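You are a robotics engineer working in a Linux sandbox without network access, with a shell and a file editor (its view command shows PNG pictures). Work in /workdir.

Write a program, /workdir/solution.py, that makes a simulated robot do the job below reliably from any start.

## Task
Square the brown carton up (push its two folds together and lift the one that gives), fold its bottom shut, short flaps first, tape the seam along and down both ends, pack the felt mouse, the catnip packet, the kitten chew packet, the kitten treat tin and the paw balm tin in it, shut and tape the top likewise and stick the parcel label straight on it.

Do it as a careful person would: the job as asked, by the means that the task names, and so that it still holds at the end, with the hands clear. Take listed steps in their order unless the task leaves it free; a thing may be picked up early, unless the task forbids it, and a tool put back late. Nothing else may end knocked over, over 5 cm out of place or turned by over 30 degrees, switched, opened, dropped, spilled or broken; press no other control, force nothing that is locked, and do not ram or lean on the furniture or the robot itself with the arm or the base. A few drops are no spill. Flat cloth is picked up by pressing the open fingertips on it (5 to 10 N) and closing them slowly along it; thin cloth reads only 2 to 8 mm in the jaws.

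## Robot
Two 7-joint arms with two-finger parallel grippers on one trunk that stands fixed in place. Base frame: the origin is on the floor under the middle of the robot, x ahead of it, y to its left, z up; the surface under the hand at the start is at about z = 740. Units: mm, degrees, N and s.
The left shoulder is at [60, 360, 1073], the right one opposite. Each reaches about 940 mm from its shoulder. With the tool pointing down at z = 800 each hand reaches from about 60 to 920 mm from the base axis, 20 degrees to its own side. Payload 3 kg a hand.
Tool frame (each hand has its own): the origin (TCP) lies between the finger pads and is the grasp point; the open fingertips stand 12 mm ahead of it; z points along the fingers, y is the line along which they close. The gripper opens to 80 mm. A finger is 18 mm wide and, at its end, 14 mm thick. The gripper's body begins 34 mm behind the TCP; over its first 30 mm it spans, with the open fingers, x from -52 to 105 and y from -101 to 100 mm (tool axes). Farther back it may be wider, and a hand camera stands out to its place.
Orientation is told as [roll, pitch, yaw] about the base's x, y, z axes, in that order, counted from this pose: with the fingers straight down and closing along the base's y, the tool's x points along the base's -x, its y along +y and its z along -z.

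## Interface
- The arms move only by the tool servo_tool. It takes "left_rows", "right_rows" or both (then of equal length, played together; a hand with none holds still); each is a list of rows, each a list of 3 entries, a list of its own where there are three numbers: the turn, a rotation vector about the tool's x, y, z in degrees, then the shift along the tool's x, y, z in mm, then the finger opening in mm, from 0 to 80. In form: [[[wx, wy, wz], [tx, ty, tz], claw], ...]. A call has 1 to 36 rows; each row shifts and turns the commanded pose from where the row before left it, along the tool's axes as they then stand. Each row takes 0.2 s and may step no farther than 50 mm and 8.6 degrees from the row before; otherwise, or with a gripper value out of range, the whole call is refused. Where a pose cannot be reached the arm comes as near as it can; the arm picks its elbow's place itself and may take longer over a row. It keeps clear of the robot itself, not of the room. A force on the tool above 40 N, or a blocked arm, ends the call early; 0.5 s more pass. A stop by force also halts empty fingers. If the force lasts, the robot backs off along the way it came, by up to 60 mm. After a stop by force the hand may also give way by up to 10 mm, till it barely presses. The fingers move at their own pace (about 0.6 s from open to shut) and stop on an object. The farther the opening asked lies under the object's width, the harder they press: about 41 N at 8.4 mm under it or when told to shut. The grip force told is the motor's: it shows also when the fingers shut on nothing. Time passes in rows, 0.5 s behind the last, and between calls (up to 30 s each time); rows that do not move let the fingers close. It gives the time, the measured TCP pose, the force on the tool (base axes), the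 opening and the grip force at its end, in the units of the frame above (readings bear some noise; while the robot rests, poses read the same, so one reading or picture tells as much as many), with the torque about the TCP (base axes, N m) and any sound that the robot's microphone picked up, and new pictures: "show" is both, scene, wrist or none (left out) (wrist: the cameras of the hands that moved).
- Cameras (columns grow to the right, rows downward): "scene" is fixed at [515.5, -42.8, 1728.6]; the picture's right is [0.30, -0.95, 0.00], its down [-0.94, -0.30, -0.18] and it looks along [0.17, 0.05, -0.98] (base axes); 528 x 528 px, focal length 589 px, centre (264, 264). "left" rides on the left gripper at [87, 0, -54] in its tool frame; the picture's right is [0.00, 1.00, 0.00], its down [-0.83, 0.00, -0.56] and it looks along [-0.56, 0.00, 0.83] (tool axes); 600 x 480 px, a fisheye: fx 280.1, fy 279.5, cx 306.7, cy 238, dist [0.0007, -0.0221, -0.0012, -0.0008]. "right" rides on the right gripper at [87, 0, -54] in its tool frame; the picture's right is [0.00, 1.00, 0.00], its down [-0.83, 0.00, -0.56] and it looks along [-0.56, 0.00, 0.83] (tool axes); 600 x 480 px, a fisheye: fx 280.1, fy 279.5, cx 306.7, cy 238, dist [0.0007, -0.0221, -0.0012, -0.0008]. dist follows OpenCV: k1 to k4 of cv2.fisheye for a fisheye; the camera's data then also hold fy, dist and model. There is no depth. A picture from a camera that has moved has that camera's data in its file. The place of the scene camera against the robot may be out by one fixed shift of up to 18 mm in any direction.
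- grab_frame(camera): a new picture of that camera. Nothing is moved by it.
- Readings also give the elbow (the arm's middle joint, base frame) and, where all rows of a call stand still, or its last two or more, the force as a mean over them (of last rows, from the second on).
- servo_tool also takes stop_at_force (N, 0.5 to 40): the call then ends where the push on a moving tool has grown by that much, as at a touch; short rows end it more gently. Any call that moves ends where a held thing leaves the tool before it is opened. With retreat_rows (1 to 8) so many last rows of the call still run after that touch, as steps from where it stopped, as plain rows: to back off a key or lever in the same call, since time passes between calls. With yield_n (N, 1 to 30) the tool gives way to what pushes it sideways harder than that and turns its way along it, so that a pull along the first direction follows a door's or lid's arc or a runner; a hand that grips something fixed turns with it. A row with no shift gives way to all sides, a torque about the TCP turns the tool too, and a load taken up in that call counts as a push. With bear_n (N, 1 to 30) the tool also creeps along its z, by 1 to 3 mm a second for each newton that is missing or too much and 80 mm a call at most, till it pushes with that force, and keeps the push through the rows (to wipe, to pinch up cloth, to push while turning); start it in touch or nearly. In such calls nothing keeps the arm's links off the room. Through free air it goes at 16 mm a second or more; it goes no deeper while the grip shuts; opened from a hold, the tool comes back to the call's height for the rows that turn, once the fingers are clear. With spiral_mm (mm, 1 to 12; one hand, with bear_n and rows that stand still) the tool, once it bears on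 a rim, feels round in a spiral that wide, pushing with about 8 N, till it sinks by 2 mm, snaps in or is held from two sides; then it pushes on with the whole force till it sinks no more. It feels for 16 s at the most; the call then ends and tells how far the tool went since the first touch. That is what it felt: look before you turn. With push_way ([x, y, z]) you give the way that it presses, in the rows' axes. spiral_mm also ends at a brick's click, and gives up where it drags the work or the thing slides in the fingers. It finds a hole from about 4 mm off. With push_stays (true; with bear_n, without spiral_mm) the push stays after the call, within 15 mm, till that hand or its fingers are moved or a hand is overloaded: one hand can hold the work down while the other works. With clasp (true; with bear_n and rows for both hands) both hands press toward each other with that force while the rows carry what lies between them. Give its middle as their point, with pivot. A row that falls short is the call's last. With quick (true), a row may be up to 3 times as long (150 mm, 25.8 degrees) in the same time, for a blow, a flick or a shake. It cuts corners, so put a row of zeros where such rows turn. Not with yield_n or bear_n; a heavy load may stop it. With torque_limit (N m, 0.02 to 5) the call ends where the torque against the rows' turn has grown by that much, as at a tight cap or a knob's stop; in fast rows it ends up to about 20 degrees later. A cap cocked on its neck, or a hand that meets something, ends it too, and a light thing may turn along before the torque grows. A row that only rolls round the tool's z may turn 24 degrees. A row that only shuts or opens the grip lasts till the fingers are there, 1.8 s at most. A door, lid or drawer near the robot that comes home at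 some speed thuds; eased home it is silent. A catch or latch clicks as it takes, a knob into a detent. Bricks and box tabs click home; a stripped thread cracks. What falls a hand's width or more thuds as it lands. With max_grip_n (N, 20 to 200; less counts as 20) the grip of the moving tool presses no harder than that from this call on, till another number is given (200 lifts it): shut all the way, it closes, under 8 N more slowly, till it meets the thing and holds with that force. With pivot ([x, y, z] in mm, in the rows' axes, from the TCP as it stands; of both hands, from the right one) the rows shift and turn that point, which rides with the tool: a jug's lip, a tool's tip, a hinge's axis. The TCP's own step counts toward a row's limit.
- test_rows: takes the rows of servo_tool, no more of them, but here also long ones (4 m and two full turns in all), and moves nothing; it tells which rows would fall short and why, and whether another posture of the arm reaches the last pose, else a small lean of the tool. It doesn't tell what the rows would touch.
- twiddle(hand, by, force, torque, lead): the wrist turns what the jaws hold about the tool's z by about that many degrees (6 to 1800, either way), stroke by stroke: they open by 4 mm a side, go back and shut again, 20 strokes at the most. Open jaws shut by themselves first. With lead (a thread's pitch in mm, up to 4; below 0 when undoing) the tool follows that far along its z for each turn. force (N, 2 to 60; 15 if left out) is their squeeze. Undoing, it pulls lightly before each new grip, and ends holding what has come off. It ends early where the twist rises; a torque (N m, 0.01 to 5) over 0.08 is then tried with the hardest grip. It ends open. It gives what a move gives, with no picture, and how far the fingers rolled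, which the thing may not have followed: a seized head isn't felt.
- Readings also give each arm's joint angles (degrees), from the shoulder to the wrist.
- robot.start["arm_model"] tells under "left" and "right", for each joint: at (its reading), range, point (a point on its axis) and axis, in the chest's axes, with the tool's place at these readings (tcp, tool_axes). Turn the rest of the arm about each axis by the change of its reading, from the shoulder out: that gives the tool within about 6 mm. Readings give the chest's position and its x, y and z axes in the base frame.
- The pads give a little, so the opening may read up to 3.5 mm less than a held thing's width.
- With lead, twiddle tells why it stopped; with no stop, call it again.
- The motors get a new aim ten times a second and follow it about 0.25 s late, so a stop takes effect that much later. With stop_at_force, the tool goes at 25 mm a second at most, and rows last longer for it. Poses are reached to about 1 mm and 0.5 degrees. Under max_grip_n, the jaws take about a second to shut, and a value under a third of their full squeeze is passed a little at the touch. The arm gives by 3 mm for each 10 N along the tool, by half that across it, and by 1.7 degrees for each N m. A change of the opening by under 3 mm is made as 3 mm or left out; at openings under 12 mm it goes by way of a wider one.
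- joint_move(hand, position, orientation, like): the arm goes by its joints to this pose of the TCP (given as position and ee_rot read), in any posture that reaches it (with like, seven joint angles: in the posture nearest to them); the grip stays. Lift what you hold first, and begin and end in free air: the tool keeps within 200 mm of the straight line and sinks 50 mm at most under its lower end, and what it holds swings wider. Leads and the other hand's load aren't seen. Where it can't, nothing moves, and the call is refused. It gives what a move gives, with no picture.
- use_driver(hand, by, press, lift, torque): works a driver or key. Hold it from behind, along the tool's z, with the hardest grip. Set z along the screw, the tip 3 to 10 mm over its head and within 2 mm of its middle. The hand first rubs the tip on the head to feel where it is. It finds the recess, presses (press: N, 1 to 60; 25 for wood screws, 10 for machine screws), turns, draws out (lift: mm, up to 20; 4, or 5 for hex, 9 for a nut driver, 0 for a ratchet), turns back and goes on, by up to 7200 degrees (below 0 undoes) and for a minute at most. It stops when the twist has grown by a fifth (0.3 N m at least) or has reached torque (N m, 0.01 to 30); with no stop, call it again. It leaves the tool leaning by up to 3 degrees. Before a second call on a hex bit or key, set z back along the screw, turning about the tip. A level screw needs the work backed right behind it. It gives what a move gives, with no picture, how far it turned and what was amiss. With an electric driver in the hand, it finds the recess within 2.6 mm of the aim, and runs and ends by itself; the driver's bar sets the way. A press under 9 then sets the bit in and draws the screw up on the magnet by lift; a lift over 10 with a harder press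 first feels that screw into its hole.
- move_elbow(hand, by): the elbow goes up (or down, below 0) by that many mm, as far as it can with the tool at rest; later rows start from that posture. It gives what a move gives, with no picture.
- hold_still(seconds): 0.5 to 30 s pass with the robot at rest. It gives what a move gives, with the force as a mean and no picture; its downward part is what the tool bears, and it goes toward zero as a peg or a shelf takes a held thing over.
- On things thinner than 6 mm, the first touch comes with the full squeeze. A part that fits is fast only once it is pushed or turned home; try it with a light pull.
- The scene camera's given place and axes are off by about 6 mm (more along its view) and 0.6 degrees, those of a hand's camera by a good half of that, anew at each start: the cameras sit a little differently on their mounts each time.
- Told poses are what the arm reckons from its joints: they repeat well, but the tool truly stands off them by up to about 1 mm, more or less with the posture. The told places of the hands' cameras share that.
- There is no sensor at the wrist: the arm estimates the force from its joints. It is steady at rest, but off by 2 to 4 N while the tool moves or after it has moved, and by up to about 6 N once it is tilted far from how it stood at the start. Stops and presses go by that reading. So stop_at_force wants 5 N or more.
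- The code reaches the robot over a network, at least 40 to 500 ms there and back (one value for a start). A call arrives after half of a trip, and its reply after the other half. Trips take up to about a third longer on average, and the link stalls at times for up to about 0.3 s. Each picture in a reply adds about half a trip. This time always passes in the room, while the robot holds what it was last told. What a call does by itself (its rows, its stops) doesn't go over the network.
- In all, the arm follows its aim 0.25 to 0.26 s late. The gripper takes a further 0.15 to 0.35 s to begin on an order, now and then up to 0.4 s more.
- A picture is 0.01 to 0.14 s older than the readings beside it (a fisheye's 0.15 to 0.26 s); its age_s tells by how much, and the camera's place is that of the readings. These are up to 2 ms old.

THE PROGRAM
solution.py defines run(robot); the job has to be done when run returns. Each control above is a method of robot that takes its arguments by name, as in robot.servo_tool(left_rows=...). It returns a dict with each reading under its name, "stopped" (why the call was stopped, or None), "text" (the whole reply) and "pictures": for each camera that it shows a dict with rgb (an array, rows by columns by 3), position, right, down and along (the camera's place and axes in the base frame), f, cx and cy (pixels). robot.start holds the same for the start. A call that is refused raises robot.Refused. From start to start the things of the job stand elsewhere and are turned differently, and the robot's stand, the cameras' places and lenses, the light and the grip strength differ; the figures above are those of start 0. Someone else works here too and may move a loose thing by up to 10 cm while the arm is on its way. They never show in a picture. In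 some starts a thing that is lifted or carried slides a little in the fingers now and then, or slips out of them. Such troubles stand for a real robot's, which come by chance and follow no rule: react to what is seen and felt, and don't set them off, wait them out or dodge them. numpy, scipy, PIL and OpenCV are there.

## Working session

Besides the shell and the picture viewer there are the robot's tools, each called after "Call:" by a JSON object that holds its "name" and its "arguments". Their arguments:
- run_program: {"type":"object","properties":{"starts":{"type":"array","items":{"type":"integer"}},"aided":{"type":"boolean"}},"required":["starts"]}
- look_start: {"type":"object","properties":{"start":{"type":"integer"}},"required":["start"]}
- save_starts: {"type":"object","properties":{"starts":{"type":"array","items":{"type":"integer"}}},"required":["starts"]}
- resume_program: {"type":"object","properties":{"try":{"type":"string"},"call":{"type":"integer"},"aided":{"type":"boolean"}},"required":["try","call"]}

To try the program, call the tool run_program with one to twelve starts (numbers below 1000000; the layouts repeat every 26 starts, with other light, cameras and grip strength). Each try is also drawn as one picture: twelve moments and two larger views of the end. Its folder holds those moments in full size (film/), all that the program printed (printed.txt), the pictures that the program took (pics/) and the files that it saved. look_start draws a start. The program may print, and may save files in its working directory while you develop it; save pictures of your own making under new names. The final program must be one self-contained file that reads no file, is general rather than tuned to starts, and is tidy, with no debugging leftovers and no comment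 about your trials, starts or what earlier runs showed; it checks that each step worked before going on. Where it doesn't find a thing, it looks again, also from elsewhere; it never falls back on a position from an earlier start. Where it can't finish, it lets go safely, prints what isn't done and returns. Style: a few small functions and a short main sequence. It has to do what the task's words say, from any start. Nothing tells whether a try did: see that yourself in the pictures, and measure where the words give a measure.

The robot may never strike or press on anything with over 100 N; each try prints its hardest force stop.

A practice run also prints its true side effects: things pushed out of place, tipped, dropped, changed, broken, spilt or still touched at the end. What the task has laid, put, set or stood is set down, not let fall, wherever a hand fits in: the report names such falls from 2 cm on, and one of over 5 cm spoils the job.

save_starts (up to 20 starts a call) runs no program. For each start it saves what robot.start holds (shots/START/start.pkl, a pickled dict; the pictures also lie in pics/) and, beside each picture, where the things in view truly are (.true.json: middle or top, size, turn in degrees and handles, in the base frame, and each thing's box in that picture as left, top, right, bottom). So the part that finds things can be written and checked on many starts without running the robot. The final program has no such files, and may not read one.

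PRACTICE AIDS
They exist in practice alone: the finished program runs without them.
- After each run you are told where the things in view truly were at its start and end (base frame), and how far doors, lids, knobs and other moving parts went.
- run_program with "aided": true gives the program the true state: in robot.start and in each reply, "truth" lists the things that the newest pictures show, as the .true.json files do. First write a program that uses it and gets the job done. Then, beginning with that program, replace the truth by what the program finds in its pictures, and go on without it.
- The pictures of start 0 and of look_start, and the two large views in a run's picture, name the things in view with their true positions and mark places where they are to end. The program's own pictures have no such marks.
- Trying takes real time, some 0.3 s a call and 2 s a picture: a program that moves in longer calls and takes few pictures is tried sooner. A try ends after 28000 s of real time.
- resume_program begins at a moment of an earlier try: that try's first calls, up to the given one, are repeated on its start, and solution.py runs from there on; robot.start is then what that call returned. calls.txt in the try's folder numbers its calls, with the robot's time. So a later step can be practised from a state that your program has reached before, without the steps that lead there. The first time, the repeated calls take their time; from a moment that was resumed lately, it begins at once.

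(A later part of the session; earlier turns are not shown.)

```bash
cd /workdir && wc -l src/* && ls runs | tail -30
```

```text
  183 src/a_base.py
  176 src/b_eyes.py
  340 src/c_carton.py
  127 src/d_tape.py
   54 src/dev.py
  140 src/e_pack.py
   65 src/f_label.py
   31 src/z_main.py
 1116 total
069_start29
069_start30
069_start31
069_start32
069_start33
069_start34
069_start35
069_start36
069_start37
069_start38
070_start104
070_start28
070_start29
070_start30
071_start104
071_start28
071_start29
071_start30
071_start31
071_start32
072_start29
073_start30
074_start104
074_start29
074_start31
074_start32
074_start34
074_start39
074_start40
074_start41
```

```bash
cd /workdir && cat src/a_base.py src/dev.py src/b_eyes.py
```

```text
from collections import namedtuple

import cv2
import numpy as np
from scipy.ndimage import gaussian_filter1d
from scipy.spatial.transform import Rotation

# Poses are 4x4 matrices; lengths are in mm, angles in degrees.
X, Y, Z = np.eye(3)
HANDS = ('left', 'right')
TABLE = 740.0


class Trouble(Exception):
    """A step did not work."""


def sin(a):
    return np.sin(np.radians(a))


def cos(a):
    return np.cos(np.radians(a))


def unit(v):
    return np.asarray(v, float) / np.linalg.norm(v)


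def frame(point=(0, 0, 0), axes=np.eye(3)):
    pose = np.eye(4)
    pose[:3, :3], pose[:3, 3] = axes, point
    return pose


def shift(x=0.0, y=0.0, z=0.0):
    return frame((x, y, z))


def turn(axis, angle):
    return frame(axes=Rotation.from_rotvec(unit(axis) * angle, degrees=True).as_matrix())


def level(x, y, z, yaw):
    return shift(x, y, z) @ turn(Z, yaw)


def heading(pose):
    return np.degrees(np.arctan2(pose[1, 0], pose[0, 0]))


def apply(pose, points):
    return np.asarray(points, float) @ pose[:3, :3].T + pose[:3, 3]


def inverse(pose):
    return np.linalg.inv(pose)


def along(base, x=0.0, y=0.0, z=0.0):
    """A shift along the axes of `base`."""
    return frame(base[:3, :3] @ (x, y, z))


def swing(pose):
    return Rotation.from_matrix(pose[:3, :3]).as_rotvec(degrees=True)


def between(a, b, part):
    partial = Rotation.from_rotvec(swing(inverse(a) @ b) * part, degrees=True).as_matrix()
    return frame(a[:3, 3] + (b[:3, 3] - a[:3, 3]) * part, a[:3, :3] @ partial)


def hand(point, pointing=-Z, camera=-X, touch=(0, 0, 0)):
    """The tool pose that puts the tool's own point `touch` at `point`."""
    z = unit(pointing)
    x = unit(camera - z * (z @ camera))
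    return frame(point, np.column_stack([x, np.cross(z, x), z])) @ frame(-np.array(touch, float))


TIP, BACK_EDGE = (0, 0, 12), (-9, 0, 12)
DOWN = hand((0, 0, 0))


class Arms:
    """Moves the hands along poses and keeps the newest readings."""

    def __init__(self, robot):
        self.robot, self.last = robot, dict(robot.start)
        self.claw = {h: min(80.0, self.last[h + '_width']) for h in HANDS}
        self.aim = {h: self.pose(h) for h in HANDS}
        self.camera_offset = {h: np.zeros(3) for h in HANDS}
        self.heard = ''

    def pose(self, h):
        axes = Rotation.from_euler('xyz', self.last[h + '_ee_rot'], degrees=True).as_matrix()
        return frame(self.last[h + '_position'], axes) @ DOWN

    def force(self, h):
        return np.array(self.last[h + '_wrist_force'])

    def width(self, h):
        return self.last[h + '_width']

    def call(self, control, **arguments):
        try:
            reply = getattr(self.robot, control)(**arguments)
        except self.robot.Refused as why:
            raise Trouble('the robot refused a move: %s' % why)
        self.last.update(reply)
        self.heard += ''.join(line for line in reply['text'].split('\n') if line.startswith('heard'))
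        note(self, reply)  # DEV
        return reply

    def move(self, step=45, angle=8, feel=None, grip=None, **ways):
        """Lead each named hand through its list of poses, or of (pose, opening), in step with the other.

        With `feel` the move ends at a touch of that force, and True tells so."""
        ways = {h: way if isinstance(way, list) else [way] for h, way in ways.items()}
        track = {h: [(self.aim[h], self.claw[h])] for h in ways}
        for i in range(max(map(len, ways.values()))):
            goal = {h: way[min(i, len(way) - 1)] for h, way in ways.items()}
            goal = {h: g if isinstance(g, tuple) else (g, track[h][-1][1]) for h, g in goal.items()}
            gaps = [inverse(track[h][-1][0]) @ goal[h][0] for h in ways]
            count = int(max(max(np.linalg.norm(g[:3, 3]) / step, np.linalg.norm(swing(g)) / angle) for g in gaps) - 1e-6) + 1
            for h in ways:
                start = track[h][-1][0]
                track[h] += [(between(start, goal[h][0], (k + 1) / count), goal[h][1]) for k in range(count)]
        options = {name: value for name, value in (('stop_at_force', feel), ('max_grip_n', grip)) if value}
        for first in range(0, len(track[next(iter(ways))]) - 1, 36):
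            for h in ways:
                part = track[h][first:first + 37]
                gaps = [inverse(a[0]) @ b[0] for a, b in zip(part, part[1:])]
                options[h + '_rows'] = [[swing(g).tolist(), g[:3, 3].tolist(), float(p[1])] for g, p in zip(gaps, part[1:])]
                self.aim[h], self.claw[h] = part[-1]
            reply = self.call('servo_tool', **options)
            if reply['stopped'] or 'short by' in reply['text']:
                self.aim.update({h: self.pose(h) for h in ways})
                if feel and reply['stopped']:
                    return True
                raise Trouble(reply['stopped'] or 'a pose was out of reach')
        return False

    def go(self, step=45, **ways):
        """Move through free air; there the readings tell where the hands are really aimed."""
        self.move(step, **ways)
        for h in ways:
            self.aim[h] = frame(self.pose(h)[:3, 3], between(self.aim[h], self.pose(h), 0.5)[:3, :3])

    def travel(self, h, pose, opening=None):
        """Go to a pose with the fingers downward, turning the way round that the wrist allows."""
        stop = -55 if h == 'left' else 55
        old, new = [(heading(p) - stop) % 360 + stop for p in (self.aim[h], pose)]
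        half = level(*(self.aim[h] + pose)[:3, 3] / 2, (old + new) / 2) @ turn(X, 180)
        way = [half, pose] if abs(new - old) > 150 else [pose]
        self.go(**{h: [(p, self.claw[h] if opening is None else opening) for p in way]})

    def nudge(self, step=45, **offsets):
        self.move(step, **{h: frame(offset) @ self.aim[h] for h, offset in offsets.items()})

    def touch(self, h, reach, press=0.0):
        """Sink slowly by `reach` at the most, till the hand meets something, and then by `press` more."""
        if not self.move(1.5, feel=5, **{h: shift(z=-reach) @ self.aim[h]}):
            raise Trouble('the hand met nothing where it should have')
        if press:
            self.nudge(2, **{h: -press * Z})

    def jaws(self, h, opening, grip=None):
        """Open or shut a hand, wait for the fingers to come to rest and tell how far apart they are."""
        for _ in range(5):
            before = self.width(h)
            self.move(grip=grip, **{h: (self.aim[h], opening)})
            if abs(self.width(h) - before) < 0.5 or abs(self.width(h) - opening) < 0.7:
                break
        return self.width(h)

    def jump(self, h, pose, posture):
        """Go through free air by the joints, into the posture nearest to the given one."""
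        angles = Rotation.from_matrix((pose @ DOWN)[:3, :3]).as_euler('xyz', degrees=True)
        self.call('joint_move', hand=h, position=pose[:3, 3].tolist(), orientation=angles.tolist(), like=list(posture))
        self.aim[h] = self.pose(h)


import pickle, warnings, sys, traceback, builtins
warnings.simplefilter('ignore')
np.set_printoptions(precision=1, suppress=True, linewidth=200)
COUNT = [0]; SAVED = [0]; QUALITY = [0]; SEEN = {'truth': {}, 'pics': {}, 'poses': {}}
LOG = open('log.txt', 'w')
def print(*a, loud=False):
    builtins.print(*a, file=LOG, flush=True)
    if loud: builtins.print(*a)
def note(a, rep):
    COUNT[0] += 1
    if rep.get('pictures'):
        SEEN['truth'].update({e['name']: e for e in rep.get('truth', [])})
        for h, p in rep['pictures'].items(): SEEN['pics'][h] = dict(p, rgb=cv2.imencode('.png', p['rgb'])[1]); SEEN['poses'][h] = a.pose(h) if h in HANDS else None
    for l in rep.get('text', '').split('\n'):
        if l.strip() and not l.startswith(('clock', 'left_', 'right_', 'chest', 'stops so far', 'left joints', 'right joints', 'hardest press', 'heard: rip', 'taken')) and '.png' not in l and 'as much as was asked' not in l: print('   #%d NOTE' % COUNT[0], l[:200])
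def show(a, tag='', hs=HANDS, q=False):
    print(tag, '#%d t=%.0f' % (COUNT[0], a.last['clock']), *['%s%s F%s w%.0f%s' % (h[0], a.pose(h)[:3, 3], a.force(h), a.width(h), ' q%s' % np.round(a.last[h + '_joint angles']).astype(int) if q else '') for h in hs])
def tbox(T):
    c = T['brown carton']; yaw = (c['yaw'] + 90) % 180 - 90; F = level(*c['centre'], yaw)
    W = {k.split()[2]: apply(inverse(F), e['centre']) for k, e in T.items() if k.endswith('wall')}
    if 'back' in W: sk = np.degrees(np.arcsin(W['back'][0] / 170))
    elif W: w = next(iter(W.values())); sk = np.degrees(np.arcsin((w[0] - np.sign(w[0]) * 111.8) / 85))
    else: sk = 0
    return np.array([*apply(F, (85 * sin(sk), 85 * cos(sk) + 1.8, 0))[:2], yaw, sk])
def tflaps(T):
    return ' '.join('%s%d' % (''.join(w[0] for w in k.split()[2:4]), e['now']) for k, e in sorted(T.items()) if k.endswith('flap') and 'now' in e)
def report(a, name, found):
    T = SEEN['truth']; SAVED[0] += 1; err = ''
    if found is not None and np.ndim(found) == 2: found = np.array(spot(found))
    try:
        if name == 'carton': err = '%s %s' % (found[:4] - tbox(T), tflaps(T))
        elif name in ('flat carton', 'squared carton'): c = T['brown carton']; err = found[:3] - (*c['centre'][:2], c['yaw'] + 90)
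        elif name == 'lying carton': err = left_flap_tip(on_end_wall(*found), found[3], found[2])[:3, 3] + 43.3 * X - T['brown carton back top flap']['centre']
        elif name == 'tape gun': g = T['blue tape gun']; err = (level(*found[:2], 0, found[2]) @ shift(-141.5, 50.5))[:2, 3] - g['centre'][:2]
        elif name == 'label': err = found[:2] - T['parcel label']['centre'][:2]
        elif name in T: err = found[:2] - T[name]['centre'][:2]
    except Exception: pass
    print('SEE %d #%d t=%.0f %s %s q%.2f err %s' % (SAVED[0], COUNT[0], a.last['clock'], name, found, QUALITY[0], err))
    pickle.dump(dict(SEEN, tag=name, found=found, offset=a.camera_offset, width={h: a.width(h) for h in HANDS}), open('v%03d_%s.pkl' % (SAVED[0], name.split()[-1]), 'wb'))
    LAST[0] = T; QUALITY[0] = 0
    for k in SEEN: SEEN[k] = {}
LAST = [{}]
def packed(a, box):
    print('   packed', *['%s%s y%d t%d' % (g.name.split()[-2], apply(inverse(box), LAST[0][g.name]['centre']).round(), LAST[0][g.name]['yaw'], LAST[0][g.name].get('tilt', 0)) for g in GOODS if g.name in LAST[0] and LAST[0][g.name]['centre'][1] < 50])
def fail(a, why):
    print('FAILED #%d t=%.0f' % (COUNT[0], a.last['clock']), why, '|', ' < '.join('%s:%d' % (f.name, f.lineno) for f in traceback.extract_tb(why.__traceback__)[:0:-1]), loud=True)
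    show(a, 'end', q=True)
    for cam in HANDS + ('scene',): a.call('grab_frame', camera=cam)
    report(a, 'failed', None)
def peek(a, tag, cams=('scene',)):
    for c in cams: a.call('grab_frame', camera=c)
    T = SEEN['truth']; box = tbox(T); L = T.get('parcel label')
    print('peek', tag, box, L and (apply(inverse(level(*box[:2], 834.3, box[2])), L['centre']), L['yaw'] - box[2] + 90, L.get('tilt')), *['%s F%s w%.1f' % (h[0], a.force(h), a.width(h)) for h in HANDS], loud=True)
    report(a, tag, None)
# Seeing. A model is a function of a few numbers that gives a thing's edges and the blocks that may hide them.
# A block is a frame with half sizes.
def grid(*sides):
    return np.stack(np.meshgrid(*sides, indexing='ij'), -1).reshape(-1, len(sides))


CORNERS = grid((-1, 1), (-1, 1), (-1, 1))
BLOCK_EDGES = np.array([(a, b) for a in CORNERS for b in CORNERS if (b - a).sum() == np.abs(b - a).sum() == 2])


def solid(*blocks):
    return np.vstack([apply(middle, BLOCK_EDGES * half) for middle, half in blocks]), blocks


def ring(middle, radius):
    points = apply(middle, [(radius * cos(a), radius * sin(a), 0) for a in range(0, 361, 20)])
    return np.stack([points[:-1], points[1:]], 1)


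class View:
    """A picture of a hand's fisheye camera, which sits `offset` from its told place (tool axes)."""

    def __init__(self, picture, tool, offset=np.zeros(3)):
        self.lens, self.tool = picture, tool
        u, _, v = np.linalg.svd([picture['right'], picture['down'], picture['along']])
        self.axes, self.place = u @ v, picture['position'] + tool[:3, :3] @ offset
        self.tone = cv2.GaussianBlur(np.log(np.ascontiguousarray(picture['rgb'], np.float32) + 10), (0, 0), 0.7)

    def project(self, points):
        x, y, z = np.moveaxis((points - self.place) @ self.axes.T, -1, 0)
        radius = np.hypot(x, y) + 1e-9
        angle = np.minimum(np.arctan2(radius, z), 1.6)
        scale = angle * np.polyval([*self.lens['dist'][::-1], 1], angle ** 2) / radius
        return np.stack([self.lens['cx'] + self.lens['f'] * x * scale, self.lens['cy'] + self.lens['fy'] * y * scale], -1)

    def sees(self, points, blocks=()):
        pixels = self.project(points)
        seen = (np.linalg.norm(pixels - (self.lens['cx'], self.lens['cy']), axis=-1) < 285) & (4 < pixels[..., 1]) & (pixels[..., 1] < 405)
        for middle, half in blocks:
            eye = apply(inverse(middle), self.place)
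            way = apply(inverse(middle), points) - eye + 1e-9
            near, far = np.sort([(side * (np.array(half) - 0.1) - eye) / way for side in (-1, 1)], axis=0)
            seen &= ~((near.max(-1) < far.min(-1)) & (near.max(-1) < 1))
        return seen

    def tints(self, points):
        """How red and how blue the points look, against green and against what most of them look like."""
        tone = sample(self.tone, self.project(points))
        tints = tone[..., ::2] - tone[..., 1:2]
        return tints - np.median(tints[self.sees(points)], axis=0)

    def patches(self, tint, z):
        """The patches of a colour at a height over the table, largest first: x, y, direction, length and width."""
        points = grid(range(440, 920, 2), range(-640, 520, 2), (z,)).reshape(240, -1, 3)
        tints = self.tints(points)
        mask = np.uint8(((tint[0] < tints) & (tints < tint[1])).all(-1) & self.sees(points))
        for step, size in ((cv2.MORPH_CLOSE, 9), (cv2.MORPH_OPEN, 7)):
            mask = cv2.morphologyEx(mask, step, cv2.getStructuringElement(cv2.MORPH_ELLIPSE, (size, size)))
        found = []
        for outline in sorted(cv2.findContours(mask, cv2.RETR_EXTERNAL, cv2.CHAIN_APPROX_NONE)[0], key=cv2.contourArea, reverse=True):
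            (column, row), (across, down), angle = cv2.minAreaRect(outline)
            found.append((440 + 2 * row, 2 * column - 640, 90 * (across > down) - angle, 2 * max(across, down), 2 * min(across, down)))
        return found


def sample(image, pixels):
    rows = pixels.astype(np.float32).reshape(len(pixels), -1, 2)
    return cv2.remap(image, rows, None, cv2.INTER_LINEAR, borderMode=cv2.BORDER_REPLICATE).reshape(*pixels.shape[:-1], 3)


def edge_profiles(views, model, numbers, spread, reach=60):
    """For each visible piece of the model's edges: how strong an edge the picture has at each distance beside it,
    and by how many pixels the piece moves for a change of each number by its spread."""
    edges, blocks = model(*numbers)
    counts = np.round(np.linalg.norm(edges[:, 1] - edges[:, 0], axis=1) / 15 + 0.15).astype(int)
    which = np.repeat(range(len(edges)), counts)
    parts = (np.concatenate([np.arange(n) for n in counts])[:, None] + np.linspace(0.1, 0.9, 5)) / counts[which, None]

    def pieces(edges):
        return edges[which, :1] + parts[..., None] * (edges[which, 1:] - edges[which, :1])

    points, moved = pieces(edges), np.array([pieces(model(*numbers + step)[0])[:, 2] for step in np.diag(spread) / 20])
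    profiles, slopes = [np.zeros((0, 2 * reach + 1))], [np.zeros((0, len(numbers)))]
    for view in views:
        pixels = view.project(points)
        run = pixels[:, -1] - pixels[:, 0]
        length = np.linalg.norm(run, axis=1)
        seen = view.sees(points[:, 2], blocks) & (length > 4)
        if seen.any():
            normal = run[seen, ::-1] * (1, -1) / length[seen, None]
            strips = sample(view.tone, pixels[seen, :, None] + np.arange(-reach - 1, reach + 2)[:, None] * normal[:, None, None]).mean(1)
            contrast = np.linalg.norm(strips[:, 2:] - strips[:, :-2], axis=2)
            profiles.append(contrast / (contrast + 0.12))
            slopes.append(20 * np.einsum('kpi,pi->pk', view.project(moved[:, seen]) - pixels[seen, 2], normal))
    return np.vstack(profiles), np.vstack(slopes)


def fit(views, model, guess, spread, scales=(1, 0.5, 0.25, 0.1)):
    """The numbers near `guess` at which the model's edges lie best on those in the pictures, and how well they do."""
    numbers, spread, chance = np.array(guess, float), np.array(spread, float), np.random.default_rng(0)
    for scale in scales:
        profiles, slopes = edge_profiles(views, model, numbers, spread)
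        if len(profiles) < 4:
            return numbers, 0.0
        rows, reach = np.arange(len(profiles)) * profiles.shape[1], profiles.shape[1] // 2
        profiles -= gaussian_filter1d(profiles, 6)
        middle, width = np.zeros(len(numbers)), np.full(len(numbers), float(scale))
        for _ in range(8):
            soft = gaussian_filter1d(profiles, np.clip(np.median(np.linalg.norm(slopes * width, axis=1)) / 4, 0.5, 2.5))
            steps = middle + width * chance.normal(size=(1000, len(numbers)))
            places = np.clip(np.rint(steps @ slopes.T).astype(int), -reach, reach) + reach + rows
            scores = soft.take(places).mean(1) - 0.002 * (((numbers - guess) / spread + steps) ** 2).sum(1)
            best = steps[np.argsort(-scores)[:30]]
            middle, width = best.mean(0), 0.2 * width + 0.9 * best.std(0)
        numbers = numbers + middle * spread
    return numbers, scores.max()


def best_fit(views, model, guesses, spread):
    rough = max((fit(views, model, guess, spread, (1, 0.4)) for guess in guesses), key=lambda found: found[1])
    return fit(views, model, rough[0], np.array(spread) / 3)


def around(guess, offsets):
    return guess + np.pad(offsets, ((0, 0), (0, len(guess) - 3)))


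def locate(views, model, guess, spread, sure):
    """Fit a model whose first numbers are x, y and yaw; unless it surely is near the guess, search all round."""
    found = best_fit(views, model, around(guess, np.vstack([CORNERS[[0, 3, 5, 6]], [0, 0, 0]]) * spread[:3]), spread)
    if found[1] < sure:
        steps = range(-90, 91, 45)
        wide = best_fit(views, model, around(guess, grid(steps, steps, (-16, 0, 16))), (20, 20, 7, *spread[3:]))
        print('   wide search', found, wide)  # DEV
        found = max(found, wide, key=lambda found: found[1])
    QUALITY[0] = found[1]  # DEV
    return found[0] if found[1] > 0.65 * sure else None


def look(arms, h):
    return View(arms.call('grab_frame', camera=h)['pictures'][h], arms.pose(h), arms.camera_offset[h])


def find(arms, name, finder, free, busy=()):
    """What `finder` makes of the hands' views; if it finds nothing, the free hands look again from elsewhere."""
    home = {h: arms.aim[h] for h in free}
    for offset in ((0, 0, 0), (-30, 0, 40), (30, 0, 70)):
        if any(offset):
            arms.go(**{h: frame(offset) @ home[h] for h in free})
        found = finder([look(arms, h) for h in free + busy])
        report(arms, name, found)  # DEV
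        if found is not None:
            if any(offset):
                arms.go(**home)
            return found
    raise Trouble('the %s cannot be found' % name)


def home_in(thing, hover, see):
    """Hover at a thing until a look from there finds it unmoved."""
    for _ in range(4):
        hover(thing)
        before, thing = thing, see(thing)
        if np.linalg.norm((thing - before)[:3, 3]) < 12:
            return thing
    raise Trouble('a thing does not stay where it is')


def calibrate(arms, h):
    """Tell where a camera really sits from where it sees the dark pads of its open jaws."""
    corners = [(9, 40.5, 8.6), (9, 49, 8.6), (9, 49, 1.5), (9, 49, -5.6), (0.5, 49, -5.6), (-7, 49, -5.6)]
    edges = np.array([np.array(pair) * (1, side, 1) for pair in zip(corners, corners[1:]) for side in (1, -1)])
    picture = arms.call('grab_frame', camera=h)['pictures'][h]
    return best_fit([View(picture, arms.pose(h))], lambda *offset: (apply(arms.pose(h), edges - offset), ()), 4 * CORNERS, (4, 4, 4))
```

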